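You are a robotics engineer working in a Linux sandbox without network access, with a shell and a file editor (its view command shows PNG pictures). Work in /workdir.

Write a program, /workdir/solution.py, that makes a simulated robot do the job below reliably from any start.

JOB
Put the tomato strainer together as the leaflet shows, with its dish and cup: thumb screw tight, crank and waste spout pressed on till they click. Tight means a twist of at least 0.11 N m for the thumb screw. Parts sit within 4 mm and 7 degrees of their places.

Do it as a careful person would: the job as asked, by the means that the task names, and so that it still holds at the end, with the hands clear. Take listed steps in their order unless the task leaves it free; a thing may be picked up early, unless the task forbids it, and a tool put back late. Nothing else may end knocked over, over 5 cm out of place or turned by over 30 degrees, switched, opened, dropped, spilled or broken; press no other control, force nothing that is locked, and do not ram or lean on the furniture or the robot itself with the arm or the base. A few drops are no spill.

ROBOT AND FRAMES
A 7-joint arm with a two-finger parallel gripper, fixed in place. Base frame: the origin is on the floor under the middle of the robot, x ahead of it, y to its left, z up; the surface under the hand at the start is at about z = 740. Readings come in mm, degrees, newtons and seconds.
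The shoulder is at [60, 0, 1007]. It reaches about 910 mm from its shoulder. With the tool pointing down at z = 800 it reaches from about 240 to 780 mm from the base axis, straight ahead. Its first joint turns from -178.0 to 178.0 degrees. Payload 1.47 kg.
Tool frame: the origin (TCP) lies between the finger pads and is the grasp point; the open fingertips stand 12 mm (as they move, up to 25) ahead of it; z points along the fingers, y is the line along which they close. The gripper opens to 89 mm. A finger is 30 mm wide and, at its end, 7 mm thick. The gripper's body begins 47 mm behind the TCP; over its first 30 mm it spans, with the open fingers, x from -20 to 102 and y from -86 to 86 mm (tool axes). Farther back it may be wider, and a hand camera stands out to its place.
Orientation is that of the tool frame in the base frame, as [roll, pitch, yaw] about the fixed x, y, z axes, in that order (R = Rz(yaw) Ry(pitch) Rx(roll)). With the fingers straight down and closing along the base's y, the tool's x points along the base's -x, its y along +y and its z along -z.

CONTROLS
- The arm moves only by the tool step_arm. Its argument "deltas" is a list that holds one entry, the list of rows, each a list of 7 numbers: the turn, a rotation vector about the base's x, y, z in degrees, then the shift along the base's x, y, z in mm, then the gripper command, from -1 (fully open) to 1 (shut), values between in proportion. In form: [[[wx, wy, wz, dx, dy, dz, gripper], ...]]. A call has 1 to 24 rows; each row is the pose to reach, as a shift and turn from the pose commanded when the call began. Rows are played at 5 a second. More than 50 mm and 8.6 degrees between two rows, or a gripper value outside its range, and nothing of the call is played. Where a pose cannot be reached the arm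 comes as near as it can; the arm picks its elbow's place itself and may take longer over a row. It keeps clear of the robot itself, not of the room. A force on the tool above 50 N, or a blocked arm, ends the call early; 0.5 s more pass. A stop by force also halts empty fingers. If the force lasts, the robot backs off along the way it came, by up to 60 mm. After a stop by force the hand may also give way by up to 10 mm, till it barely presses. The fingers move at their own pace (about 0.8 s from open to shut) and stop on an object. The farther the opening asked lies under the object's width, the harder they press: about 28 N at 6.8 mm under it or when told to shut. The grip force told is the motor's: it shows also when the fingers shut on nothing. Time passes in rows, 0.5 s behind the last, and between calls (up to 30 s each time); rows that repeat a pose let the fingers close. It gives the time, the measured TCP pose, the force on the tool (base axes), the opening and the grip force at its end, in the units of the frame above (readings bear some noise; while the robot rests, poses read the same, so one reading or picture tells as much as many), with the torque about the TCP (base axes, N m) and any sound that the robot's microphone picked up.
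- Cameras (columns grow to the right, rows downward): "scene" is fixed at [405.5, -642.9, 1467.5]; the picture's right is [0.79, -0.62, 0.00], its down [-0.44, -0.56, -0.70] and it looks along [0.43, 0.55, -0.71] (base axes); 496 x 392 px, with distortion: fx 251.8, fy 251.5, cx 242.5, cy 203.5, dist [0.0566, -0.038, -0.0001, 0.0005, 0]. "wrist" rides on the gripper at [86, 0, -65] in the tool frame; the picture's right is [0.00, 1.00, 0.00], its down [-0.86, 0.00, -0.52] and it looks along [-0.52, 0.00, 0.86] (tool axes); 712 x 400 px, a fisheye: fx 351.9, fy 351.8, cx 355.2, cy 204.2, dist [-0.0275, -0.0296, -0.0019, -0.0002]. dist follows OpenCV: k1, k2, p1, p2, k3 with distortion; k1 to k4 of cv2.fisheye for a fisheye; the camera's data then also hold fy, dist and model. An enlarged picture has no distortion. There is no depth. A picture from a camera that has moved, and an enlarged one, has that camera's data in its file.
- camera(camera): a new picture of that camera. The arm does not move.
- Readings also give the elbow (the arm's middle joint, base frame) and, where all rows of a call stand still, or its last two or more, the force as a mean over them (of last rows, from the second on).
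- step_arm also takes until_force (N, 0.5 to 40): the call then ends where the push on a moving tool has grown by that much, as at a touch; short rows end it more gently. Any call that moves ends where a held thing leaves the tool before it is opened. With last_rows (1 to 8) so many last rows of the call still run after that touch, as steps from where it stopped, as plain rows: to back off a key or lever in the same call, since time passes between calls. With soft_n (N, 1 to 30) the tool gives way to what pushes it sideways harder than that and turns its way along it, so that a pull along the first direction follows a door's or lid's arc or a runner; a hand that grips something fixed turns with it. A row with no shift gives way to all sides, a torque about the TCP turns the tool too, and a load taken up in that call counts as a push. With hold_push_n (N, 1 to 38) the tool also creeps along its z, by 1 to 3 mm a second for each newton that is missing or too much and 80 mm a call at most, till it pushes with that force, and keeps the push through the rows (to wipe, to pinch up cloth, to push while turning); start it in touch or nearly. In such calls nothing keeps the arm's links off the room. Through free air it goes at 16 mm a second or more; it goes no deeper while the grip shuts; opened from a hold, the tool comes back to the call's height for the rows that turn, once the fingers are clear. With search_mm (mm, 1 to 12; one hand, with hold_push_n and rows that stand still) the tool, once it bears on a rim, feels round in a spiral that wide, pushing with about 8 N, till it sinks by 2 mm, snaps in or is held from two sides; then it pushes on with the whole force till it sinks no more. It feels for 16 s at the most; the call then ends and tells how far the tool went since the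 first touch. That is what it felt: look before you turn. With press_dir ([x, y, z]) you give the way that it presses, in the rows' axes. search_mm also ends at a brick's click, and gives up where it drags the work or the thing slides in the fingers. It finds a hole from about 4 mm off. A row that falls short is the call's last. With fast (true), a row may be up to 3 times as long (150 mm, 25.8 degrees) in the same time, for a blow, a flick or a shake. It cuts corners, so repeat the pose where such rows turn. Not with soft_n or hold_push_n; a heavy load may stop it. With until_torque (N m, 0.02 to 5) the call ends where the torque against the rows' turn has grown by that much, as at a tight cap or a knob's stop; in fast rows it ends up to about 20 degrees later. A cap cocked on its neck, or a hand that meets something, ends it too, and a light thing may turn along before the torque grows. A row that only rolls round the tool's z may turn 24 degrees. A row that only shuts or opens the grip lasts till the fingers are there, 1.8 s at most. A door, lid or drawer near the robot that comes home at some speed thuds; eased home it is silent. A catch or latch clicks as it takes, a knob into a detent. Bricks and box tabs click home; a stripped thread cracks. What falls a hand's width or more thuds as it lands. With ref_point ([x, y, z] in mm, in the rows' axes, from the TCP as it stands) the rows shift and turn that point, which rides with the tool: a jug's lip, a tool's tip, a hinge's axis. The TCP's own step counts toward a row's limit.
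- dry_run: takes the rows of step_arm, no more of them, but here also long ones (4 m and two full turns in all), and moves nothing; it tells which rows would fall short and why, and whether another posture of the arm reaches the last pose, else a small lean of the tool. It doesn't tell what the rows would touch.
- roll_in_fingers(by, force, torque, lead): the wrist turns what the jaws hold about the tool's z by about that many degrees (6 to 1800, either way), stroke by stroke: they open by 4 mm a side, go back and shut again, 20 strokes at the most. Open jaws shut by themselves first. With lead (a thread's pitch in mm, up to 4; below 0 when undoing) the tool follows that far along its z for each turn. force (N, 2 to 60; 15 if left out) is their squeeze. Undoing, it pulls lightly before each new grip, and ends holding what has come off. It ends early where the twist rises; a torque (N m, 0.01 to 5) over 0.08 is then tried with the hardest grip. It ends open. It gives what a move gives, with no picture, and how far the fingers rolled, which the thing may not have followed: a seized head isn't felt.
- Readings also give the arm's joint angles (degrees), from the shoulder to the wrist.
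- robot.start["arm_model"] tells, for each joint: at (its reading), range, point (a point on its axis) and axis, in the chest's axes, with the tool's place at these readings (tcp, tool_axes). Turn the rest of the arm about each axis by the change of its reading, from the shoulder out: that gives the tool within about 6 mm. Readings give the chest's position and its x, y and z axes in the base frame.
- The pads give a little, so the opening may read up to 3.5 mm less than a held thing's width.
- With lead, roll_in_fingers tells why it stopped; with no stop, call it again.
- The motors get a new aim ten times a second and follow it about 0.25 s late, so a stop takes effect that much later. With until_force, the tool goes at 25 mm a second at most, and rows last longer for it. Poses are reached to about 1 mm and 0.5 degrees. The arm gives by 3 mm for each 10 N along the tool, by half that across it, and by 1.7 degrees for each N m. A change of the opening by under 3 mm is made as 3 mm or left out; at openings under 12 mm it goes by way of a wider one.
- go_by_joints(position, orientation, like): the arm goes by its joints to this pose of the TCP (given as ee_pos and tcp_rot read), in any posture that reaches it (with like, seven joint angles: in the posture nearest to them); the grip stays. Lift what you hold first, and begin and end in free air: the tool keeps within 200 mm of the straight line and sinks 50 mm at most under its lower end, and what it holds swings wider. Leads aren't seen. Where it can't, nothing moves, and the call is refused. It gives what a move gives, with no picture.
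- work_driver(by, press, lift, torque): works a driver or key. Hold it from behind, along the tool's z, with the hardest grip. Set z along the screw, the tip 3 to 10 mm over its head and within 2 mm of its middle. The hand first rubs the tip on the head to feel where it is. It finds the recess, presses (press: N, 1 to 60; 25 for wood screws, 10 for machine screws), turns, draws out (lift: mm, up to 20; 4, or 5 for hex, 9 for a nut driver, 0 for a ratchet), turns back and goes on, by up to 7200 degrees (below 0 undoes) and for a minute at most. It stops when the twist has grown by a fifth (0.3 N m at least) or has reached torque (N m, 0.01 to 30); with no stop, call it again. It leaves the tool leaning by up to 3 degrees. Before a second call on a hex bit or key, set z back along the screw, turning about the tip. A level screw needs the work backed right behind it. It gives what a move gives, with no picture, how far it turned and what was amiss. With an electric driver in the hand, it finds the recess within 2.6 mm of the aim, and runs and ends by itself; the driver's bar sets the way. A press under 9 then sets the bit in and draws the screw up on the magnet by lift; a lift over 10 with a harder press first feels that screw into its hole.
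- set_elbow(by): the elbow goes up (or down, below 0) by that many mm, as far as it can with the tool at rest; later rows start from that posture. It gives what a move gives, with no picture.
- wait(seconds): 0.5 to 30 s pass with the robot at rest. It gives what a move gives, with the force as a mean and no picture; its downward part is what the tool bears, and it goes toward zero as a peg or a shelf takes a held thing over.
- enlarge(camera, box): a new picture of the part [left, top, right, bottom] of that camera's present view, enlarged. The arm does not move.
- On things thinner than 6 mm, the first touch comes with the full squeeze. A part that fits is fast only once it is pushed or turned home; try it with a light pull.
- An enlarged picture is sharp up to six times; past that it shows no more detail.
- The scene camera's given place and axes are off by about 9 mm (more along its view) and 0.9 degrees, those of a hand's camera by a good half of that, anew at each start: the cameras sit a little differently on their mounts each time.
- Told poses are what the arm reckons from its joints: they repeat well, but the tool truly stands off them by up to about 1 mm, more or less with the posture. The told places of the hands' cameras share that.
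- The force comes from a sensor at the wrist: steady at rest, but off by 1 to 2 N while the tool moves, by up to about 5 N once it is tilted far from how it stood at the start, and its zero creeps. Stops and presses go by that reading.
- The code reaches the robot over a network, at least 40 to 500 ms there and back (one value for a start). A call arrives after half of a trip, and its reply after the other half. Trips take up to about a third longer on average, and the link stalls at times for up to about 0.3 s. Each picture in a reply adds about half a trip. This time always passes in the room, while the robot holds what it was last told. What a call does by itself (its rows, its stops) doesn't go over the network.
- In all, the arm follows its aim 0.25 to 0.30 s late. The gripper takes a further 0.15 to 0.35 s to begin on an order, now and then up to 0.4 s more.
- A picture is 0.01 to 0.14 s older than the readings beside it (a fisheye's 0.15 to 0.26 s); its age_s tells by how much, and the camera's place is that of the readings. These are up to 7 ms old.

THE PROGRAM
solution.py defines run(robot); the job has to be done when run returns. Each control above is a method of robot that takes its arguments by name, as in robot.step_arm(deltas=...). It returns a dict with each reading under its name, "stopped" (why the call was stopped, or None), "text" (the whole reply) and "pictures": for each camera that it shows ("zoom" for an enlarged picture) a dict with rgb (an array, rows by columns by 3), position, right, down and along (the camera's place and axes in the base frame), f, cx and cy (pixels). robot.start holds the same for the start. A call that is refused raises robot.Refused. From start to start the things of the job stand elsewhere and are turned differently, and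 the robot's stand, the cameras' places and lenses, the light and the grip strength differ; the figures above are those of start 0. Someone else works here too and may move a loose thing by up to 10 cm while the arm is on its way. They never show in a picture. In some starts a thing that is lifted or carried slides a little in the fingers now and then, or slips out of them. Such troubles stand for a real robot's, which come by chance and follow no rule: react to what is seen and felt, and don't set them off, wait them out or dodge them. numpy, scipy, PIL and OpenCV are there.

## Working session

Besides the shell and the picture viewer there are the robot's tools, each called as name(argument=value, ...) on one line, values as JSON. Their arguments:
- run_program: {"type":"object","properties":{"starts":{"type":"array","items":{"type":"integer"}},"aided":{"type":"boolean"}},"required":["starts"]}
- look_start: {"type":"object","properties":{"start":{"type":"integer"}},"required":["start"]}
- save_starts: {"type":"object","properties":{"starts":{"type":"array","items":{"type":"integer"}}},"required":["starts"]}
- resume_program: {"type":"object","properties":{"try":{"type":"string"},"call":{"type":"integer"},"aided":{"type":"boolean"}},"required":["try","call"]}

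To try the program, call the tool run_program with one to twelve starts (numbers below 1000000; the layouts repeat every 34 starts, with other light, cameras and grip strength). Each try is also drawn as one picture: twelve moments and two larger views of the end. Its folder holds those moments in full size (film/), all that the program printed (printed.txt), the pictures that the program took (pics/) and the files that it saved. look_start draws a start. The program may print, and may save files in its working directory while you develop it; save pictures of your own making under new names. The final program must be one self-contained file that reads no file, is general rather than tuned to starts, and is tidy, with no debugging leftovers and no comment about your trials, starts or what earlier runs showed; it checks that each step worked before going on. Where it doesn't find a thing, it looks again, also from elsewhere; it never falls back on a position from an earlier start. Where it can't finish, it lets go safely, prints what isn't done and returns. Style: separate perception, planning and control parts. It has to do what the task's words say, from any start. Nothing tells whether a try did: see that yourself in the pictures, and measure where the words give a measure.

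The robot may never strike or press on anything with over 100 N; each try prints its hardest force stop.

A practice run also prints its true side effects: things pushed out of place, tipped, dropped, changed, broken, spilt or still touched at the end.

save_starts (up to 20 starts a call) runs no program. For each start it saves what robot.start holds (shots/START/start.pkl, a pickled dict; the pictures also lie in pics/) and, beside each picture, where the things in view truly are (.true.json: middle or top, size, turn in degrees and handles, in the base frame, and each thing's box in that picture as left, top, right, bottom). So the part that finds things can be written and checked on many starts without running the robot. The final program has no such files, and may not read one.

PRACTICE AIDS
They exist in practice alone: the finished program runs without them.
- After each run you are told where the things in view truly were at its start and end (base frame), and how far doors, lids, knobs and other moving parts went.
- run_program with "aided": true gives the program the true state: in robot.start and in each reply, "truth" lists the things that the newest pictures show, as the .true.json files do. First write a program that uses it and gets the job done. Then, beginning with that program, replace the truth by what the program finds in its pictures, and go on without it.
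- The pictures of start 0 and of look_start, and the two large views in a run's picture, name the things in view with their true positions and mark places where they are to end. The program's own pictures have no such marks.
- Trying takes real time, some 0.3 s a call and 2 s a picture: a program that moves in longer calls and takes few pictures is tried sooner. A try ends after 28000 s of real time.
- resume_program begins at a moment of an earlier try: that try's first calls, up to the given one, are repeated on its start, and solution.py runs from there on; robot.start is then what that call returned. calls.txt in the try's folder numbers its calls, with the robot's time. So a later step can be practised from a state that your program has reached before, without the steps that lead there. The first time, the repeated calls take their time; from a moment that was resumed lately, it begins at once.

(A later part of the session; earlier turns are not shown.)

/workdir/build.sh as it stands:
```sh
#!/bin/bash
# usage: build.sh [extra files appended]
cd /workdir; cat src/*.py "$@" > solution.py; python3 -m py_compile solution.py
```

```bash
cd /workdir && cat src/30_paths.py src/32_room.py src/35_plan.py; cat tmp/devlog.py
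```

```text
# =============================================================================
# Planning: paths
# =============================================================================

def lean_and_facing(T):
    """A tool pose's swing away from straight down, and its facing, counted so that the last joint can follow."""
    lean = shortest_turn(-Z, T[:3, 2])
    outward = heading(T[:3, 3] - WRIST_TO_TCP[2] * T[:3, 2] - SHOULDER)
    return lean, outward + wrapped(heading(rot(-lean) @ T[:3, 0]) - outward)


def path_through(poses, stride, turn=7.5):
    """Poses along straight lines through the given ones, at most a stride and a turn apart."""
    path = []
    for a, b in zip(poses, poses[1:]):
        (lean_a, facing_a), (lean_b, facing_b) = lean_and_facing(a), lean_and_facing(b)
        if abs(wrapped(facing_b - facing_a)) < 20:
            facing_b = facing_a + wrapped(facing_b - facing_a)
        sweep = np.hypot(norm(lean_b - lean_a), facing_b - facing_a) * 1.1
        count = int(max(norm(b[:3, 3] - a[:3, 3]) / stride, sweep / turn)) + 1
        for t in np.arange(1, count + 1) / count:
            path.append(pose(a[:3, 3] + t * (b[:3, 3] - a[:3, 3]),
                             rot(lean_a + t * (lean_b - lean_a)) @ tool_axes(facing_a + t * (facing_b - facing_a))))
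    return path


def breaks_in(points):
    """Where to cut a bent way, so that no piece strays far from a straight line or sags under its ends."""
    aside = np.linalg.norm(points[:, None] - np.linspace(points[0], points[-1], 20), axis=2).min(1).max()
    if aside < 120 and points[:, 2].min() > points[[0, -1], 2].min() - 25:
        return [len(points) - 1]
    half = len(points) // 2
    return breaks_in(points[:half + 1]) + [half + i for i in breaks_in(points[half:])]


# =============================================================================
# Planning: keeping clear of things
# =============================================================================

OBSTACLES = {**SHAPES,
             'rest': Shape(Block('wood', (-277.5, -32, 0), (277.5, 32, 10)),
                           Block('wood', (-277.5, -26, 0), (277.5, 26, 45))),
             'block': Shape(SHAPES['block'].solids[0]),
             'leaflet': Shape(*(Block('pale', (-210, -30 * (side < 0), 0), (210, 30 * (side > 0), 282),
                                      pose((0, -96.5 * side, 0), rot(X * -20 * side))) for side in (-1, 1)))}

# What has to be free about the stand: where the crank swings, and where auger and screen come in.
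WORK_SPACE = Shape(rod('pale', (88, -158), (88, -65), place=BARREL), rod('pale', (45, MOUTH_X), (45, 400), place=BARREL))


@lru_cache(None)
def part_skin(name):
    return SHAPES[name].skin(9)


class Room:
    """Where things are, and what the hand holds: (name, pose in the tool frame) or None."""
    FAR, MARGIN, FOREARM_RADIUS = 40.0, 25.0, 65.0
    # The empty hand passes over the tallest loose part, wherever that may be; a load is kept low.
    HEADROOM = 150.0
    # Steps aside while the hand rises: how far, and the heading, counted from the way to the robot.
    SIDESTEPS = ((0, 0), (50, 0), (50, 90), (50, -90), (60, 180), (130, 0), (100, 45), (100, -45), (130, 180), (220, 0))

    def __init__(self):
        self.places = {}
        self.load = None
        self.table = None

    @contextmanager
    def supposing(self, name, place):
        """The room as it would be with a thing at that place."""
        places, self.places = self.places, {**self.places, name: place}
        try:
            yield
        finally:
            self.places = places

    def centre(self, name):
        return apply(self.places[name], SHAPES[name].centre)

    def is_over(self, name, point, margin=0.0):
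        """Whether the point lies over a thing's outline."""
        if name not in self.places:
            return False
        local, points = apply(inverse(self.places[name]), point)[:2], SHAPES[name].points[:, :2]
        return bool(np.all((local > points.min(0) - margin) & (local < points.max(0) + margin)))

    def from_table_edge(self, point):
        return cv2.pointPolygonTest(self.table, (float(point[0]), float(point[1])), True)

    def from_work_space(self, points):
        return WORK_SPACE.distance(self.places['stand'], points).min()

    def is_in_the_way(self, name):
        return name in self.places and self.from_work_space(apply(self.places[name], part_skin(name))) < 0

    def gap(self, points, ignore=(), nearest=FAR):
        """How near the points come to the table or a thing."""
        if 'table' not in ignore:
            nearest = min(nearest, points[:, 2].min() - TABLE)
        for name, T in self.places.items():
            shape = OBSTACLES[name]
            if name in ignore:
                continue
            local = apply(inverse(T), points)
            near = np.all((local > shape.points.min(0) - nearest) & (local < shape.points.max(0) + nearest), axis=1)
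            if near.any():
                nearest = min(nearest, shape.distance(T, points[near]).min())
        return nearest

    def hand_points(self, tool, opening, loaded=True):
        points = hand_skin(round(opening))
        if self.load and loaded:
            points = np.vstack([points, apply(self.load[1], part_skin(self.load[0]))])
        return apply(tool, points)

    def clearance(self, tool, opening, joints=None, ignore=(), loaded=True):
        """How near the arm, the hand and its load come to anything; minus infinity out of reach."""
        joints = best_posture(tool) if joints is None else joints
        if joints is None:
            return -np.inf
        elbow, wrist = elbow_and_wrist(joints)
        forearm = self.gap(np.linspace(elbow[0], wrist[0], 8), ignore, self.FAR + self.FOREARM_RADIUS)
        return min(self.gap(self.hand_points(tool, opening, loaded), ignore), forearm - self.FOREARM_RADIUS)

    def line(self, start, joints, end, opening, least):
        """The joint angles at the end of a straight way; None if it isn't clear or the arm can't follow it."""
        for T in path_through([start, end], 20, 8):
            joints = followed(joints, T)
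            if joints is None or self.clearance(T, opening, joints) < least:
                return None
        return joints

    def swing(self, start, end, opening):
        """The legs of a way by the joints, each as direct as the robot wants it; None if it isn't clear."""
        angles = np.linspace(start, end, int(np.abs((end - start) * (3, 3, 2, 2, 1, 1, 0.7)).max() / 7) + 3)
        tools = [tool_pose(joints) for joints in angles]
        if any(T[2, 2] > 0.5 or self.clearance(T, opening, joints) < self.MARGIN for T, joints in zip(tools, angles)):
            return None
        return [(tools[i], angles[i]) for i in breaks_in(np.array(tools)[:, :3, 3])]

    def exit(self, end, joints, level, opening, least):
        """A pose in free air, at that level or above, to which a clear line leads, with its joint angles; or None."""
        inward = heading(-end[:3, 3])
        for lean, (far, turn) in product((0, 25), self.SIDESTEPS):
            T = pose(end[:3, 3] + Z * max(level - end[2, 3], 0) + far * bearing(inward + turn),
                     rot(bearing(inward + 90) * lean) @ end[:3, :3])
            there = self.line(end, joints, T, opening, least) if self.clearance(T, opening) > self.MARGIN else None
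            if there is not None:
                return T, there
        return None

    def crossing(self, stations, opening, swinging):
        """The legs that join some (pose, joint angles) in free air, all by the joints or all straight; or None."""
        legs, (start, joints) = [], stations[0]
        for end, wanted in stations[1:]:
            if swinging:
                more, joints = self.swing(joints, wanted, opening), wanted
            else:
                more, joints = [(end, None)], self.line(start, joints, end, opening, self.MARGIN - 5)
            if more is None or joints is None:
                return None
            legs, start = legs + more, end
        return legs

    def route(self, start, joints, goal, opening, manners):
        """A clear way as a list of legs (pose, joint angles or None for a straight line), or None.

        manners: those to be tried in turn, of 'direct' (one short line), 'joints' and 'lines'.
        """
        ends = (start, joints), (goal, best_posture(goal))
        if ends[1][1] is None:
            return None
        gaps = [self.clearance(T, opening, angles) for T, angles in ends]
        least = [min(gap - 1, 0.7 * gap, self.MARGIN) for gap in gaps]
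        if 'direct' in manners and is_near(start, goal, 130, 30):
            there = self.line(start, joints, goal, opening, max(min(least), 4))
            if there is not None and awkwardness(there) < awkwardness(ends[1][1]) + 40:
                return [(goal, None)]
        floor = TABLE + (self.MARGIN + 1 if self.load else self.HEADROOM)
        own = [T[2, 3] + max(floor - self.hand_points(T, opening)[:, 2].min(), 0) for T in (start, goal)]
        levels = [own] + [[max(own) + lift] * 2 for lift in (0, 35, 80, 140, 220)] + [[T[2, 3] + 35 for T, _ in ends]]
        exit_of = lru_cache(None)(lambda i, level: self.exit(*ends[i], level, opening, least[i]))
        middle = heading((start + goal)[:3, 3])
        hub = pose(bearing(middle) * 520 + Z * 1150, tool_axes(middle, 15))
        for manner, via, level in product(manners, ([], [(hub, best_posture(hub))]), levels):
            rise, over = exit_of(0, level[0]), exit_of(1, level[1])
            if manner != 'direct' and rise and over:
                legs = self.crossing([rise, *via, over], opening, manner == 'joints')
                if legs:
                    return [(rise[0], None), *legs, (goal, None)]
        return None


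# =============================================================================
# Planning: where to look from, how to take a part and how to put it down
# =============================================================================

HOVER = 60.0


def cheapest(candidates, surcharge, least=0.0):
    """The best (cost, item) among (cost, item) pairs, given a surcharge that is slow to reckon and seldom under least."""
    best = np.inf, None
    for cost, item in sorted(candidates, key=itemgetter(0)):
        if cost + least >= best[0]:
            break
        best = min(best, (cost + surcharge(item), item), key=itemgetter(0))
    return best


def spun(T, direction, count):
    """T turned about its own z in equal steps, from where that direction of it points most nearly down."""
    down = -T[2, :3]
    first = heading(down) - heading(direction) if count > 2 and min(norm(down[:2]), norm(direction[:2])) > 0.2 else 0
    return [T @ pose(axes=rot(Z * (first + step * 360 / count))) for step in range(count)]


def bother(tool, near=None):
    """A first guess at how unhandy a tool pose is; with near, also how far it is from that pose."""
    lean, facing = lean_and_facing(tool)
    cost = 0.15 * norm(lean) + 0.06 * abs(wrapped(facing - heading(tool[:3, 3]))) + (np.inf if norm(lean) > 95 else 0)
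    if near is not None:
        cost += 0.6 * turn_between(tool, near) + 0.2 * norm((tool - near)[:2, 3])
    return cost


def comes_from_above(tool):
    return tool[2, 2] < -0.3 and abs(tool[2, 1]) < 0.6


def clears_table(tool, opening):
    return apply(tool, hand_skin(round(opening)))[:, 2].min() > TABLE + 0.8


def ways_to_lay(name, grip, opening):
    """Costs and poses in which the hand, at that pose in a part's frame, can leave the part on the table."""
    ways = []
    for rank, tilt in enumerate(TILTS[name]):
        T = spun(resting(name, tilt), grip[:3, 2], 4 if SHAPES[name].round and tilt % 180 else 1)[0]
        if comes_from_above(T @ grip) and clears_table(T @ grip, opening):
            ways.append((50 * rank + 0.3 * angle_between((T @ grip)[:3, 2], -Z), T))
    return ways


def above(out):
    """From where a part is lined up with its seat to where it arrives: a level way in is begun from above."""
    return Z * 45 * (1 - abs(out[2]))


class Planner:
    """Chooses tool poses that the arm reaches at ease and that keep the hand clear."""
    REGRIP = 150.0

    def __init__(self, room):
        self.room = room
        self.seat_costs = {}

    def trouble(self, tools, opening, ignore=(), least=1.0, bend=38.0):
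        """What it costs to be at all these tool poses; infinite if one is out of reach or not clear.

        least: the gap that the hand has to keep; bend: how far the elbow has to stay bent.
        """
        strain, gap = 0.0, np.inf
        for tool in tools:
            joints = best_posture(tool) if clears_table(tool, opening) else None
            if joints is None or joints[3] < bend:
                return np.inf
            strain = max(strain, awkwardness(joints)[0])
            gap = min(gap, self.room.clearance(tool, opening, joints, ('table', *ignore), loaded=False))
            if gap < least:
                return np.inf
        return 0.6 * strain + 2 * max(7 - gap, 0)

    def vantage(self, mount, target, distance, facing=None, lean=31.0):
        """A tool pose whose camera looks at the target from about that far, facing and lean; or None."""
        facing = heading(target) if facing is None else facing
        wanted = tool_axes(facing, lean)
        others = [tool_axes(facing + turn, tip, towards)
                  for turn in (0, 25, -25, 50, -50, 90, -90, 135, -135)
                  for tip in (0, 15, 30, 45, 60, 75) for towards in (None, heading(target))]
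        candidates = []
        for R, more in product([wanted] + others, (0, 50, 110)):
            ray = R @ mount[:3, :3] @ rot(X * 8)[:, 2]
            tool = pose(target - (distance + more) * ray - R @ mount[:3, 3], R)
            candidates.append((0.5 * turn_between(R, wanted) + 0.25 * more, tool))
        return cheapest(candidates, lambda tool: 0.3 * self.trouble([tool], FULL_OPENING, least=Room.MARGIN + 5))[1]

    def seating(self, name, held, home, opening, near=None, **limits):
        """The cost and the tool pose that put a part, held so, at its home."""
        seat, grip = SEATS[name], inverse(held)
        out = self.room.places['stand'][:3, :3] @ seat.out
        tools = [T @ grip for T in spun(home, grip[:3, 2], 2 if name == 'dish' else 24)
                 if name != 'crank' or T[2, 0] < 0.6]  # a crank that points steeply up would stay up
        shifts = (0 * Z, Z * HOVER, out * seat.lead / 2, out * seat.lead + above(out))
        return cheapest([(bother(tool, near), tool) for tool in tools], lambda tool: self.trouble(
            [shifted(tool, shift) for shift in shifts], opening, (name,), **limits))

    def onward(self, name, grip, home):
        """What it costs to seat a part with this grip, with some room for a part that sits a little askew."""
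        if grip not in self.seat_costs:
            self.seat_costs[grip] = (np.inf if grip.makeshift else
                                     self.seating(name, inverse(grip.tool), home, grip.release, least=2, bend=44)[0])
        return self.seat_costs[grip]

    def straightening(self, home):
        """The tool pose with the open fingers on either side of the hanging crank's handle; or None."""
        out = heading(home[:3, 2])
        tools = [pose(apply(home, (68, 0, 58)), rot(bearing(outward - 90) * roll) @ tool_axes(out + turn, tip, out))
                 @ pose(Z * (6 - fingertip(24)))
                 for turn, tip, roll, outward in product((0, 180), (-30, -15, 0, 15), (0, 10, 20), (out - 90,))]
        return cheapest([(bother(tool), tool) for tool in tools],
                        lambda tool: self.trouble([tool, shifted(tool, Z * 45), shifted(tool, Z * 90)], 60, ('crank',), 5))[1]

    def grasp(self, name, place, home, near=None, regrip=True):
        """The cost and the (grip, tool pose) to take a part for its home, or else to lay it out anew."""
        ignore = ('rest',) if self.room.is_over('rest', apply(place, SHAPES[name].centre), 5) else ()

        def surcharge(item):
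            grip, tool = item
            if self.seat_costs.get(grip) == np.inf and not regrip:
                return np.inf
            cost = self.trouble([shifted(tool, Z * lift) for lift in (0, HOVER, 15, 35)], grip.opening, ignore)
            if cost == np.inf or self.onward(name, grip, home) < np.inf:
                return cost + self.seat_costs.get(grip, 0)
            ways = ways_to_lay(name, grip.tool, grip.opening) if regrip else []
            return cost + self.REGRIP + min((way[0] for way in ways), default=np.inf)

        candidates = [(grip, T @ grip.tool) for grip in GRIPS[name]
                      for T in spun(place, grip.approach, {'dish': 2, 'crank': 1}.get(name, 24))]
        with self.room.supposing(name, place):
            return cheapest([(grip.cost + bother(tool, near) + 90 * abs(tool[2, 1]), (grip, tool))
                             for grip, tool in candidates if comes_from_above(tool)], surcharge)

    def free_spots(self, name, radius, near):
        """Costs and points of the table with room for a part's radius and for the hand; a few, well apart."""
        room, spots, picked = self.room, [], []
        for x, y in product(range(0, 900, 25), range(-800, 900, 25)):
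            spot, wanted = np.array([x, y, TABLE + 8]), radius + 60
            if 380 < norm(spot[:2]) < 830 and room.from_table_edge(spot) > radius + 70:
                free = min(room.gap(spot[None], ('table', name), wanted),
                           room.from_work_space([spot + Z * AXIS_HEIGHT]) + 10)
                if free > radius + 18:
                    far = norm(spot[:2])
                    spots.append((0.04 * abs(far - 560) + 0.15 * max(far - 720, 0) + 0.05 * norm(spot - near)
                                  + 0.7 * (wanted - free), spot))
        for cost, spot in sorted(spots, key=itemgetter(0)):
            if len(picked) < 5 and all(norm(spot - other) > 90 for _, other in picked):
                picked.append((cost, spot))
        return picked

    def laying(self, name, held, near, home, opening):
        """The tool pose that lays a part, held so, on the table where it is handy; or None."""
        grip, shape, candidates = inverse(held), SHAPES[name], []
        for unhandy, way in ways_to_lay(name, grip, opening):
            centre = apply(way, shape.centre)
            radius = np.linalg.norm((apply(way, shape.points) - centre)[:, :2], axis=1).max()
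            for (cost, spot), yaw in product(self.free_spots(name, radius, near), range(0, 360, 30)):
                T = shifted(turned(way, Z * yaw, centre), (spot - centre) * (1, 1, 0))
                candidates.append((cost + unhandy + 3 * bother(T @ grip), T))

        def surcharge(T):
            cost = self.trouble([shifted(T @ grip, Z * lift) for lift in (0, HOVER)], opening, (name,))
            return cost if cost == np.inf else cost + min(self.grasp(name, T, home, regrip=False)[0], self.REGRIP)

        T = cheapest(candidates, surcharge, least=25)[1]
        return None if T is None else T @ grip




# ---------------------------------------------------------------- dev logging
import pickle as _pk, time as _tm, traceback as _tb, os as _os
np.set_printoptions(precision=1, suppress=True, linewidth=200)
RESUME = globals().get('RESUME'); STOP_AFTER = globals().get('STOP_AFTER'); ONLY = globals().get('ONLY')
_NM={'pulp dish':'dish','skins cup':'cup','strainer auger':'auger','strainer screen':'screen','shaft bushing':'bushing','strainer hopper':'hopper','strainer plunger':'plunger','thumb screw':'screw','strainer crank':'crank','waste spout':'spout','drying rest':'rest','peg block':'block'}
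class _D: calls=0; clock=0.0; truth={}; n=0; job=None; t0=_tm.process_time()
def _six(T): return np.r_[T[:3,3],rotvec(T[:3,:3])]
def _desc(T):
    if T is None: return 'None'
    l,f=lean_and_facing(T); return f'{T[:3,3].round()} lean {norm(l):.0f}>{heading(T[:3,2]):.0f} face {f:.0f}'
_LOG=open('log.txt','w'); _print=print
def _log(*a): _print(f'[{_D.calls} {_D.clock:.0f}s]',*a,file=_LOG,flush=True)
def print(*a):
    _log('PRINT',*a)
    if 'is in its place' not in a[0]: _print(a[0][:60] if 'Traceback' not in a[0] else a[0][-400:])
class _Robot:
    def __init__(s,r): s.r=r; s.start=r.start; s.Refused=r.Refused
    def __getattr__(s,name):
        def call(**k):
            try: rep=getattr(s.r,name)(**k)
            except s.r.Refused as e:
                _D.calls+=1; _log('REFUSED',name,str(e)[:200]); raise
            _D.calls+=1; _D.clock=rep.get('clock',_D.clock)
            h=[l for l in rep['text'].splitlines() if 'heard' in l]
            if rep.get('stopped') or h: _log('  ',name,str(rep.get('stopped')).replace('the force on the tool changed by as much as was asked; the commanded pose','force')[:(25 if 'as was asked;' in str(rep.get('stopped')) else 150)],h,'F',np.array(rep.get('ft_force',[0]*3)),'gap',rep.get('finger_gap'))
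            tr=rep.get('truth') or []
            if rep.get('pictures'):
                for t in (tr.get('things',[]) if isinstance(tr,dict) else tr):
                    n=_NM.get(t['name'],t['name']); old=_D.truth.get(n); _D.truth[n]=t
                    if old and n!=getattr(_D,'cur',None) and norm(np.array(old['centre'])-t['centre'])>4: _log('   TRUTH moved',n,old['centre'],'->',t['centre'],t['yaw'],t['tilt'])
            return rep
        return call
def _overlay(v,items,size=480):
    im=v.rgb[:,:,::-1].copy(); s=size/max(v.size); im=cv2.resize(im,None,fx=s,fy=s,interpolation=cv2.INTER_AREA)
    for sh,T in items:
        p,_=sh.edges(T,v.eye,7/v.scale_at(apply(T,sh.centre)))
        for c,pl in v.covers:
            if c is not sh and type(sh) is Shape or c is v.covers[0][0]: p=p[~c.hides(pl,p,v.eye)]
        u=v.project(p)
        for q in (u[v.holds(u)]+0.5)*s-0.5: cv2.circle(im,(int(q[0]*16),int(q[1]*16)),10,(255,0,255),-1,cv2.LINE_AA,4)
    return im
def _save(tag,v,items,size=480):
    cv2.imwrite(f'o{_D.calls:04d}_{tag}.jpg',_overlay(v,items,size),[cv2.IMWRITE_JPEG_QUALITY,88])
def _dump(tag,*x): _pk.dump(x,open(f'd{_D.calls:04d}_{tag}.pkl','wb'))
def _slim(v):
    import copy; w=copy.copy(v); w.__dict__={k:x for k,x in v.__dict__.items() if k not in('lab','colours','rgb','covers')}
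    nm={id(s):n for n,s in SHAPES.items()}
    return dict(w.__dict__,png=cv2.imencode('.png',v.rgb)[1],gap=_D.job.arm.gap,covers=[(nm[id(c)],T) for c,T in v.covers[1:]])
def _err(n,T):
    t=_D.truth.get(n); return '' if not t else f"err {apply(T,SHAPES[n].centre)-t['centre']} (true {t['centre']} {t['yaw']}/{t['tilt']})"
def _wrapf(name,post):
    f=globals()[name]
    def g(*a,**k):
        r=f(*a,**k); post(r,*a,**k); return r
    globals()[name]=g
def _wrapm(cls,name,pre=None,post=None):
    f=getattr(cls,name)
    def g(s,*a,**k):
        if pre: pre(s,*a,**k)
        r=f(s,*a,**k)
        if post: post(r,s,*a,**k)
        return r
    setattr(cls,name,g)
def _p_lying(r,n,guess,views,free=False):
    _log(f'   lying {n} q={r[0]:.2f} moved {(r[1]-guess)[:3,3]} {turn_between(r[1],guess):.0f}deg',_err(n,r[1])); _save('lying_'+n,views[0],[(SHAPES[n],r[1])]); _dump('lying_'+n,guess,[_slim(v) for v in views],r)
def _p_held(r,n,held,view,enough):
    gap=_D.job.arm.gap
    _log(f'   held {n} q={r[0]:.2f} gap {gap} change {_six(r[1]@inverse(held))}',_err(n,view.tool@r[1])); _save('held_'+n,view,[(SHAPES[n],view.tool@r[1])]); _dump('held_'+n,held,[_slim(view)],r)
def _p_seated(r,n,guess,views):
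    _log(f'   seated {n} q={r[0]:.2f} offsets {np.array(_D.job.fitter.offsets(n,r[1]))} in stand {_six(inverse(_D.job.room.places["stand"])@r[1])[:3]}',_err(n,r[1])); _save('seated_'+n,views[0],[(SHAPES[n],r[1])]); _dump('seated_'+n,guess,[_slim(v) for v in views],r)
def _p_any(r,n,guesses,views):
    _log(f'   anyhow {n} q={r[0]:.2f} z {r[1][:3,2].round(2).tolist()}',_err(n,r[1])); _dump('any_'+n,guesses,[_slim(v) for v in views],r)
    for i,v in enumerate(views): _save(f'any{i}_'+n,v,[(SHAPES[n],r[1])])
_wrapf('sight_anyhow',_p_any); _wrapf('sight_lying',_p_lying); _wrapf('sight_held',_p_held); _wrapf('sight_seated',_p_seated)
def _p_cal(r,seen,mount,views):
    _log('   stand',_six(r[0]),'mount',_six(inverse(mount)@r[1]).round(2).tolist(),'agree',[round(float(agreement(STAND,r[0],[v])),2) for v in views])
    for i,v in enumerate(views): _save(f'cal{i}',v,[(STAND,r[0])])
_wrapf('fit_stand_and_mount',_p_cal)
def _p_spot(r,s,names,views):
    if 'screw' in names:
        _log('   table',s.room.table[:,0].min(0),s.room.table[:,0].max(0))
        _log('   spotted',' '.join(f"{n}:"+(f"{norm(s.room.centre(n)-_D.truth[n]['centre']):.0f}" if n in _D.truth else '?') if n in s.room.places else n+':NONE' for n in names))
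        for i,v in enumerate(views): _save(f'survey{i}',v,[(SHAPES[n],T) for n,T in s.room.places.items()],712)
        _dump('survey',[_slim(v) for v in views],dict(s.room.places),dict(_D.truth))
_wrapm(Scout,'spot_all',post=_p_spot)
_wrapm(Scout,'stand_from_here',post=lambda r,s,near:_log('   stand from here',apply(r@inverse(s.room.places['stand']),near)-near))
_wrapm(Scout,'search',pre=lambda s,n,near:_log(' search',n,near))
_wrapm(Scout,'confirm',post=lambda r,s,n,T:_log('   confirm',n,T[:3,3],r))
def _p_route(r,s,start,j,goal,op,bj):
    if r is None: _dump('noroute',s.places,s.load,s.table,start,j,goal,op,bj); _log('   NO ROUTE',bj,_desc(start),'->',_desc(goal),f'{s.clearance(start,op,j):.0f} {s.clearance(goal,op):.0f}')
_wrapm(Room,'route',post=_p_route)
def _p_grasp(r,s,n,place,home,near=None,regrip=True):
    if regrip: _log(f'  grasp {n} cost {r[0]:.0f}',*((f'#{GRIPS[n].index(r[1][0])}',_desc(r[1][1])) if r[1] else ()))
_wrapm(Planner,'grasp',post=_p_grasp)
_wrapm(Planner,'laying',post=lambda r,s,n,*a:_log('  laying',n,_desc(r)))
_wrapm(Fitter,'take',post=lambda r,s,n:_log('  took',n,'gap',s.arm.gap,s.arm.reading['finger_force']))
def _p_push(r,s,n,tool):
    _log('  push',n,r,f'short by {(s.arm.tool-tool)[:3,3]@s.way_out(n):.1f}',_desc(tool),'F',s.arm.force,'gap',s.arm.gap,'j',s.arm.joints.round())
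_wrapm(Fitter,'push_home',post=_p_push)
_wrapm(Fitter,'tighten_screw',post=lambda r,s,n:_log('  tighten',r))
_wrapm(Arm,'roll',post=lambda r,s,*a:_log('   roll',[l for l in s.reading['text'].splitlines() if 'roll' in l.lower()][:2],s.tool[:3,3]))
_wrapm(Fitter,'hang_crank',pre=lambda s,n:_log('  hang crank',f"{angle_between(s.room.places['crank'][:3,0],-Z):.1f}"),post=lambda r,s,n:_log('  hung',r,f"{angle_between(s.room.places['crank'][:3,0],-Z):.1f}"))
def _p_persist(s,action,n):
    _D.cur=n; e=s.scout.eyes
    _log('STEP',action.__name__,n,f'cpu {_tm.process_time()-_D.t0:.0f}')
    _pk.dump(dict(lens=e.lens,mount=e.mount,told=e.told_mount,tone=e.tone,table=s.room.table,places=s.room.places,load=s.room.load,grip=GRIPS[s.room.load[0]].index(s.fitter.grip) if s.room.load else None,opening=s.arm.opening,done=s.done,calls=_D.calls,truth=_D.truth),open(f's{_D.calls:04d}_{n}.state','wb'))
    if STOP_AFTER and STOP_AFTER in s.done: raise SystemExit
_wrapm(Job,'persist',pre=_p_persist)
_Job_init=Job.__init__
def _init(s,robot):
    global SEATS
    d=_pk.load(open('/workdir/runs/'+RESUME,'rb')) if RESUME else None
    if d: robot.start=dict(robot.start,pictures={'wrist':d['lens']})
    _Job_init(s,robot); _D.job=s
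    if d:
        e=s.scout.eyes; e.mount,e.told_mount,e.tone=d['mount'],d['told'],d['tone']; s.room.places=d['places']; s.room.table=d['table']; s.room.load=d['load']; s.fitter.grip=d.get('grip') is not None and GRIPS[d['load'][0]][d['grip']]; s.arm.opening=d['opening']; _D.calls=d['calls']; _D.truth=d['truth']
        s.scout.survey=lambda:None; p=s.persist
        s.persist=lambda a,n: True if n in d['done'] else p(a,n)
Job.__init__=_init
_run=run
def run(robot):
    try: _run(_Robot(robot))
    except SystemExit: _log('stopped for dev')
    except Exception: print('Traceback '+_tb.format_exc()[-900:])
    _log(f'END cpu {_tm.process_time()-_D.t0:.0f}')
def _p_follow(r,s,poses,**k):
    if not r and poses and not is_near(s.tool,poses[-1],4,3): _log('   SHORT',_desc(poses[-1]),'got',_desc(s.tool),s.joints.round(),s.reading['text'][:160].replace('\n',' '))
_wrapm(Arm,'follow',post=_p_follow)
def _p_swing(r,s,T,j):
    if not is_near(s.tool,T,4,3) or np.abs(s.joints-j).max()>25: _log('   SWING off',_desc(T),'got',_desc(s.tool),s.joints.round(),'wanted',j.round())
_wrapm(Arm,'swing',post=_p_swing)
```

```bash
cd /workdir && ./build.sh tmp/devlog.py && cat src/20_view.py src/25_find.py
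```

```text
# =============================================================================
# Perception: pictures, and fitting shapes to their edges
# =============================================================================

class View:
    """A picture of the hand's camera.  mount: the camera in the tool frame; covers: what may hide things."""

    def __init__(self, picture, tool, mount, covers=()):
        self.rgb = np.ascontiguousarray(picture['rgb'])
        self.camera = tool @ mount
        self.focal = np.array([picture['f'], picture.get('fy', picture['f'])])
        self.middle = np.array([picture['cx'], picture['cy']])
        self.fisheye = np.array(picture['dist']) if picture.get('model') == 'fisheye' else None
        self.tool = tool
        self.covers = list(covers)
        self.size = np.array(self.rgb.shape[1::-1])
        lab = cv2.cvtColor(self.rgb.astype(np.float32) / 255, cv2.COLOR_RGB2Lab)
        self.lab = cv2.GaussianBlur(lab * np.float32((1, 1.6, 1.6)), (0, 0), 0.7)

    @property
    def eye(self):
        return self.camera[:3, 3]

    def bend(self, angle):
        return angle * (1 + sum(k * angle ** (2 * i + 2) for i, k in enumerate(self.fisheye)))

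    def project(self, points):
        c = apply(inverse(self.camera), np.atleast_2d(points))
        if self.fisheye is None:
            scale = 1 / np.maximum(c[:, 2], 1e-3)
        else:
            r = np.maximum(np.hypot(c[:, 0], c[:, 1]), 1e-9)
            angle = np.arctan2(r, c[:, 2])
            scale = np.where(angle < 1.3, self.bend(angle), angle) / r
        return self.middle + self.focal * c[:, :2] * scale[:, None]

    def rays(self, pixels):
        xy = (np.atleast_2d(pixels) - self.middle) / self.focal
        if self.fisheye is not None:
            angles = np.linspace(0, 1.3, 200)
            r = np.maximum(np.linalg.norm(xy, axis=1), 1e-9)
            xy = xy * (np.tan(np.interp(r, self.bend(angles), angles)) / r)[:, None]
        return unit(np.column_stack([xy, np.ones(len(xy))])) @ self.camera[:3, :3].T

    def at_height(self, pixels, z):
        """Where the rays of the pixels meet the level z."""
        rays = self.rays(pixels)
        return self.eye + rays * ((z - self.eye[2]) / np.minimum(rays[:, 2], -1e-3))[:, None]

    def holds(self, pixels, margin=0):
        return np.all((pixels >= margin) & (pixels <= self.size - 1 - margin), axis=1)

    def scale_at(self, point):
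        """Pixels to the mm."""
        return self.focal[0] / norm(point - self.eye)


class Matches:
    """The picture's edges that lie nearest to a shape's, within reach (mm)."""
    FAINT, CLEAR = 0.7, 3.0

    def __init__(self, view, shape, T, reach):
        self.view = view
        scale = view.scale_at(apply(T, shape.centre))
        points, tangents = shape.edges(T, view.eye, max(7 / scale, shape.radius / 50))
        pixels = view.project(points)
        along = view.project(points + 0.1 * tangents) - pixels
        keep = view.holds(pixels, 4) & (np.linalg.norm(along, axis=1) > 0.025 * scale)
        for cover, place in view.covers:
            if cover is not shape:
                keep[keep] = ~cover.hides(place, points[keep], view.eye)
        self.points = apply(inverse(T), points[keep])
        self.count = int(keep.sum())
        along = unit(along[keep])
        self.normals = along[:, ::-1] * (-1, 1)
        self.span = max(reach * scale, 2.0)
        self.targets, self.weights = pixels[keep], np.zeros(self.count)
        if self.count:
            self.search(along)

    def search(self, along):
        step = max(self.span / 20, 0.5)
        offsets = np.arange(-int(self.span / step) - 4, int(self.span / step) + 5) * step
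        line = self.targets[:, None] + offsets[:, None] * self.normals[:, None]
        profile = np.mean([cv2.remap(self.view.lab, np.float32(line + k * along[:, None]), None, cv2.INTER_LINEAR,
                                     borderMode=cv2.BORDER_REPLICATE) for k in (-3, -1, 1, 3)], axis=0)
        slope = gaussian_filter1d(profile, 1.3, axis=1, order=1, mode='nearest')
        strength = np.linalg.norm(slope, axis=2) / min(step, 1.0)
        before, here, after = strength[:, :-2], strength[:, 1:-1], strength[:, 2:]
        peaks = (here >= before) & (here > after) & (here > self.FAINT) & (np.abs(offsets[1:-1]) <= self.span)
        score = peaks * np.sqrt(here) * np.exp(-(offsets[1:-1] / self.span) ** 2)
        pick = np.arange(self.count), score.argmax(1)
        a, b, c = before[pick], here[pick], after[pick]
        found = offsets[1:-1][pick[1]] + step * np.clip(0.5 * (c - a) / np.maximum(2 * b - a - c, 1e-6), -1, 1)
        self.targets = self.targets + found[:, None] * self.normals
        self.weights = peaks[pick] * np.minimum(b / self.CLEAR, 1.0)

    def errors(self, T):
        return ((self.view.project(apply(T, self.points)) - self.targets) * self.normals).sum(1)

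    def linearised(self, T):
        """Points, errors (pixels), the errors' gradients by the points, and robust weights."""
        points, errors = apply(T, self.points), self.errors(T)
        gradients = np.column_stack([(self.errors(shifted(T, 0.05 * axis)) - errors) / 0.05 for axis in (X, Y, Z)])
        return points, errors, gradients, self.weights / (1 + (errors / max(self.span / 5, 0.7)) ** 2) ** 1.5


def motion_columns(points, gradients, frame):
    """How errors change as the points shift along (mm) and turn about (degrees) a frame's axes."""
    turning = np.cross(points - frame[:3, 3], gradients) * np.pi / 180
    return np.hstack([gradients @ frame[:3, :3], turning @ frame[:3, :3]])


def motion(six):
    return pose(six[:3], rot(six[3:]))


EDGE_NOISE = 2.5  # pixels; generous, since the errors of neighbouring points go together


def fit_pose(shape, guess, views, spread, frame=None, reaches=(4, 2, 1, 0.5)):
    """Refines a pose.  spread: how far the guess may be off along and about the frame's axes."""
    if frame is None:
        frame = pose(apply(guess, shape.centre))
    six, T = np.zeros(6), guess
    prior = np.diag(1 / np.square(spread))
    for reach in reaches:
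        matches = [Matches(view, shape, T, reach) for view in views]
        for _ in range(4):
            H, g = prior.copy(), prior @ six
            for match in matches:
                points, errors, gradients, weights = match.linearised(T)
                J = motion_columns(points, gradients, frame @ pose(six[:3]))
                H += J.T @ (J * weights[:, None]) / EDGE_NOISE ** 2
                g += J.T @ (weights * errors) / EDGE_NOISE ** 2
            six = six - np.linalg.solve(H, g)
            T = frame @ motion(six) @ inverse(frame) @ guess
    return T


def agreement(shape, T, views, within=0.45):
    """Share of the shape's visible edges that the pictures show at their place; each may be shifted a little."""
    hits = count = 0
    for view in views:
        here = fit_pose(shape, T, [view], (0.3, 0.3, 0.3, 0.01, 0.01, 0.01), reaches=(1.2, 0.6)) if len(views) > 1 else T
        match = Matches(view, shape, here, 2 * within)
        hits += (match.weights * (np.abs(match.errors(here)) < max(match.span / 2, 1.2))).sum()
        count += match.count
    return hits / max(count, 30)


def fit_stand_and_mount(seen, mount, views):
    """Fits the stand's pose and the camera's seat on the hand to views, given where each view shows the stand."""
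    spread = [50, 50, 0.6, 0.06, 0.06, 20] + [6, 6, 6, 1, 1, 1] + [0.35, 0.35, 0.35, 0.04, 0.04, 0.04] * len(views)
    prior, state = np.diag(1 / np.square(spread)), np.zeros(len(spread))
    T = stand = pose((*seen[0][:2, 3], TABLE), rot(Z * heading(seen[0][:3, 0])))
    for first in (True, False, False):
        matches = [Matches(view, STAND, place if first else T, 0.8) for view, place in zip(views, seen)]
        for _ in range(3):
            H, g = prior.copy(), prior @ state
            for i, match in enumerate(matches):
                points, errors, gradients, weights = match.linearised(T)
                weights = match.weights if first else weights
                J = np.zeros((len(points), len(state)))
                J[:, :6] = motion_columns(points, gradients, T)
                J[:, 6:12] = J[:, 12 + 6 * i:18 + 6 * i] = -motion_columns(points, gradients, match.view.camera)
                H += J.T @ (J * weights[:, None]) / EDGE_NOISE ** 2
                g += J.T @ (weights * errors) / EDGE_NOISE ** 2
            state = state - np.linalg.solve(H, g)
            T, seat = stand @ motion(state[:6]), mount @ motion(state[6:12])
            for i, view in enumerate(views):
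                view.camera = view.tool @ seat @ motion(state[12 + 6 * i:18 + 6 * i])
    return T, seat


# =============================================================================
# Perception: finding things by their colours and outlines
# =============================================================================

COLOURS = ('table', 'wood', 'orange', 'yellow', 'blue', 'black', 'pale', 'hidden')
WOOD, HIDDEN = COLOURS.index('wood'), COLOURS.index('hidden')

# What a pixel of a colour (column) counts where a thing's colour (row) should be seen.
CREDIT = np.array([[0, 0, 0, 0, 0, 0, 0, 0],
                   [-1, 1, 0, 0, 0, 0, 0, 0],
                   [-1, -0.3, 1, -0.3, -0.5, -0.3, -0.5, 0],
                   [-1, -0.3, 0.5, 1, -0.5, -0.3, -0.5, 0],
                   [-1, -0.7, -0.5, -0.5, 1, 0.3, -0.3, 0],
                   [-1, -0.7, -0.5, -0.5, 0, 1, 0, 0],
                   [-1, -0.7, -0.5, -0.5, -0.5, 0.5, 1, 0]])


def table_tone(views):
    """The logarithm of the table's green, by which colours are told in any light."""
    pixels = np.log(np.vstack([cv2.blur(view.rgb, (3, 3))[::4, ::4].reshape(-1, 3) for view in views]) + 4.0)
    green = (pixels[:, 0] - pixels[:, 1] < -0.1) & (pixels[:, 2] - pixels[:, 1] < -0.03)
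    return np.median(pixels[green] if green.any() else pixels, axis=0)


def colour_map(view, tone, hand):
    """Each pixel's colour.  The hand and the room round the table count as hidden."""
    light = np.log(cv2.GaussianBlur(view.rgb.astype(np.float32), (0, 0), 0.8) + 4) - tone
    red, blue, bright = light[..., 0] - light[..., 1], light[..., 2] - light[..., 1], light[..., 1]
    rules = {'yellow': (blue < -0.5) & (red < 0.75), 'orange': red > 0.7, 'blue': blue - red > 0.25,
             'wood': (red > 0.25) & (red - blue > 0.33), 'table': (red + blue < 0.2) & (np.abs(bright + 0.1) < 0.6),
             'black': bright < -0.35}
    colours = np.select(list(rules.values()), [COLOURS.index(c) for c in rules], COLOURS.index('pale')).astype(np.uint8)
    hidden = (colours == COLOURS.index('black')) & (grown(drawing(hand, view.tool, view), 18) > 0)
    table = cv2.findNonZero(cv2.erode(np.uint8(colours == 0), np.ones((7, 7))))
    if table is not None and view.fisheye is not None:
        room = cv2.fillConvexPoly(np.ones_like(colours), cv2.convexHull(table), 0)
        hidden |= (room > 0) & ((colours != COLOURS.index('orange')) | (bright < -1))
    colours[hidden] = HIDDEN
    return colours


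def table_outline(views):
    """The corners of as much of the table top as the views show."""
    points = []
    for view in views:
        _, labels, stats, _ = cv2.connectedComponentsWithStats(cv2.erode(np.uint8(view.colours == 0), np.ones((9, 9))))
        if len(stats) > 1:
            points.append(view.at_height(np.argwhere(labels == 1 + stats[1:, 4].argmax())[::20, ::-1], TABLE))
    points = np.vstack(points)[:, :2]
    return cv2.convexHull(np.float32(points[np.linalg.norm(points, axis=1) < 1300]))


def grown(mask, pixels):
    return cv2.dilate(mask, np.ones((2 * pixels + 1, 2 * pixels + 1), np.uint8))


def paint(shape, T, pixels, size):
    """A picture of a shape's colours (0: none), given where its points fall."""
    canvas = np.zeros(size[::-1], np.uint8)
    corners = np.split(np.int32(np.clip(pixels, -2000, 3000) * 8), np.cumsum([len(lump) for _, lump in shape.lumps]))
    for i in np.argsort(shape.lump_centres @ T[2, :3]):
        cv2.fillConvexPoly(canvas, cv2.convexHull(corners[i]), COLOURS.index(shape.lumps[i][0]), shift=3)
    return canvas


def drawing(shape, T, view):
    return paint(shape, T, view.project(apply(T, shape.points)), view.size)


class Search:
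    """Looks for one thing in some views; what the other known things account for is left out."""

    def __init__(self, name, views, known):
        self.shape, self.views, self.colour = SHAPES[name], views, COLOURS.index(MARKS[name][0])
        self.mark = np.array(MARKS[name][1], float)
        self.maps = []
        for view in views:
            colours = view.colours.copy()
            for other, T in known.items():
                if other != name:
                    drawn = grown(drawing(SHAPES[other], T, view), 7 if other == 'leaflet' else 2)
                    taken = drawn > 0 if other == 'leaflet' else CREDIT[drawn, colours] > 0
                    colours[taken & ((colours != WOOD) | (self.colour == WOOD) | (other == 'leaflet'))] = HIDDEN
            self.maps.append(colours)

    def score(self, T):
        """Near 1 where the outline at T fills a patch of the right colours in all views."""
        credit = area = 0.0
        for view, colours in zip(self.views, self.maps):
            pixels = view.project(apply(T, self.shape.points))
            band = int(np.clip(0.15 * self.shape.radius * view.scale_at(T[:3, 3]), 3, 12))
            low = np.maximum(pixels.min(0) - band, 0).astype(int)
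            high = np.minimum(pixels.max(0) + band + 2, view.size).astype(int)
            if np.any(high - low < 2):
                continue
            drawn, seen = paint(self.shape, T, pixels - low, high - low), colours[low[1]:high[1], low[0]:high[0]]
            around = (grown(np.uint8(drawn == self.colour), band) > 0) & (drawn == 0)
            credit += CREDIT[drawn, seen].sum() - np.sum(around & (seen == self.colour))
            area += np.sum((drawn > 0) * np.where(seen == HIDDEN, 0.15, 1.0))
        return credit / (area + 40)

    def seeds(self, height):
        """Where the middles of patches of the thing's colour would lie at that height."""
        found = []
        for view, colours in zip(self.views, self.maps):
            patch = cv2.morphologyEx(np.uint8(colours == self.colour), cv2.MORPH_CLOSE, np.ones((3, 3)))
            for erosion in (3, 9, 21):
                _, _, stats, middles = cv2.connectedComponentsWithStats(cv2.erode(patch, np.ones((erosion,) * 2)))
                for stat, middle in zip(stats[1:], middles[1:]):
                    point = view.at_height(middle, height)[0]
                    span = (max(stat[2:4]) + erosion) / view.scale_at(point)
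                    if (0.3 < span / self.shape.radius < 4 and norm(point[:2]) < 1150
                            and all(norm(point - other) > 0.25 * self.shape.radius for other in found)):
                        found.append(point)
        return found

    def climb(self, T, free=False):
        """Slides and turns the thing as long as its score grows; if free, also lifts and tilts it."""
        score, step = self.score(T), 0.15 * self.shape.radius
        while step > 0.7:
            turn = np.degrees(step / self.shape.radius)
            tries = [shifted(T, sign * step * axis) for axis in ((X, Y, Z) if free else (X, Y)) for sign in (1, -1)]
            tries += [turned(T, sign * turn * axis, apply(T, self.mark))
                      for axis in ((X, Y, Z) if free else (Z,)) for sign in (1, -1)]
            scores = [self.score(t) for t in tries]
            if max(scores) > score + 1e-3:
                T, score = tries[int(np.argmax(scores))], max(scores)
            else:
                step /= 2
        return score, T

    def candidates(self, ways, possible=lambda point: True):
        """Scores and poses, the best first.  ways: poses whose place on the table and turn about z are open."""
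        tries = []
        for way in ways:
            yaws = (0,) if self.shape.round and abs(way[2, 2]) > 0.99 else range(0, 360, 30)
            for seed in filter(possible, self.seeds(apply(way, self.mark)[2])):
                poses = (turned(way, Z * yaw, (0, 0, 0)) for yaw in yaws)
                poses = (shifted(T, seed - apply(T, self.mark)) for T in poses)
                tries += best_first((self.score(T), T) for T in poses)[:2]
        return best_first(self.climb(T) for _, T in best_first(tries)[:4 + len(ways)])

    def guesses_round(self, rough, ways):
        """The likeliest pose near a rough one for each way to lie, and some that are lifted or tilted."""
        centre = apply(rough, self.shape.centre)
        found = [self.candidates([way], lambda point: norm((point - centre)[:2]) < self.shape.radius + 25) for way in ways]
        guesses = [rough] + [some[0][1] for some in found if some]
        return guesses + [T for _, T in best_first(self.climb(T, free=True) for T in guesses)[:2]]


def best_first(scored):
    return sorted(scored, key=itemgetter(0), reverse=True)


# =============================================================================
# Perception: where a part is exactly
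# =============================================================================

class Squeezed(Shape):
    """A soft thing, narrowed along a direction of the base frame."""

    def __init__(self, shape, direction, share):
        super().__init__(*shape.solids)
        self.direction, self.share = direction, share

    def edges(self, T, eye, spacing):
        points, tangents = super().edges(T, eye, spacing)
        return points - (1 - self.share) * np.outer((points - T[:3, 3]) @ self.direction, self.direction), tangents


def sight(shape, guesses, views, spread, axes, enough):
    """Fits from each guess, narrowly and then widely, till one agrees well enough.  Returns the best agreement and pose."""
    best = 0.0, guesses[0]
    for guess, reaches in product(guesses, ((1.5, 1, 0.7, 0.5), (7, 3.5, 1.7, 0.8, 0.5))):
        T = fit_pose(shape, guess, views, spread, pose(apply(guess, shape.centre), axes), reaches)
        best = max(best, (agreement(shape, T, views, 0.75 if shape is SHAPES['hopper'] else 0.45), T), key=itemgetter(0))
        if best[0] > enough:
            break
    return best


def lookalikes(name, T):
    """Poses whose outlines can't be told from T's from afar."""
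    if name == 'auger':
        return [T @ pose(axes=rot(Z * spin)) for spin in range(0, 360, 60)]
    if name in ('spout', 'bushing'):
        return [T, turned(T, T[:3, 0] * 180, apply(T, SHAPES[name].centre))]
    return [T]


def level_axes(T):
    return axes_from(Z, T[:3, 2] if abs(T[2, 2]) < 0.9 else X)


def sight_lying(name, guess, views):
    """A part that rests on something, at the guess's height and tilt."""
    spread = (10, 10, 1.8, 0.9, 0.9, 10) if name == 'hopper' else (10, 10, 0.6, 30 if name == 'auger' else 0.5, 0.5, 10)
    return sight(SHAPES[name], lookalikes(name, guess), views, spread, level_axes(guess), enough=1)


def sight_anyhow(name, guesses, views):
    """A part that may lie in any way: the best fits are nudged and made again as long as that helps."""
    shape, spread = SHAPES[name], (10, 10, 8, 30 if name == 'auger' else 10, 10, 10)
    best = 0.0, guesses[0]
    for fit in best_first(sight_lying(name, T, views) for T in guesses)[:3]:
        for _ in range(4):
            quality, T = fit
            axes, centre = level_axes(T), apply(T, shape.centre)
            nudged = [T] + [shifted(T, side * step) for step in (*axes.T * 6, T[:3, 2] * 14) for side in (1, -1)]
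            nudged += [turned(T, side * 9 * axis, centre) for axis in axes.T[1:] for side in (1, -1)]
            fit = best_first([fit, sight(shape, nudged, views, spread, axes, enough=0.8)])[0]
            if fit[0] < quality + 0.02 or fit[0] > 0.8:
                break
        best = best_first([best, fit])[0]
        if best[0] > 0.65:
            break
    return best


def sight_held(name, held, view, enough):
    """A part in the fingers, where it may have slid.  Returns the agreement and its pose in the tool frame."""
    tool, shapes = view.tool, [SHAPES[name]]
    if name == 'bushing':
        shapes = [Squeezed(SHAPES[name], tool[:3, 1], share) for share in (0.92, 0.94, 0.96, 0.98)]
    slides = [turned(pose((x, 0, z)), Y * pitch, (0, 0, 14))
              for pitch in (0, 10, -10, 22, -22, 38, -38, 55, -55)
              for x, z in ((0, 0), (0, 6), (7, 0), (-7, 0), (0, 13))[:1 if pitch else 5]]
    guesses, spread = [tool @ slide @ held for slide in slides], (4, 0.5, 4, 8 if name == 'auger' else 2, 7, 2)
    fits = [sight(shape, guesses, [view], spread, tool[:3, :3], enough) for shape in shapes]
    quality, T = max(fits, key=lambda fit: fit[0] - 0.03 * min(norm((fit[1] - guesses[0])[:3, 3]), 5))
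    return quality, inverse(tool) @ T


def sight_seated(name, guess, views):
    """A part in its seat, which leaves it little play but along and about its own z."""
    sideways = 3 if name in ('dish', 'cup', 'plunger') else 1.2
    guesses = [guess @ pose((0, 0, along)) for along in (0, 4, -4, 9, -9)]
    if name == 'crank':
        guesses = [guess @ pose(axes=rot(Z * spin)) for spin in (0, 8, -8, 18, -18, 35, -35, 60, -60, 90, -90)]
    spread = (12, 12, 3, 2, 2, 12) if name == 'crank' else (sideways, sideways, 4, 2, 2, 12)
    return sight(SHAPES[name], guesses, views, spread, guess[:3, :3], enough=0.85)
```

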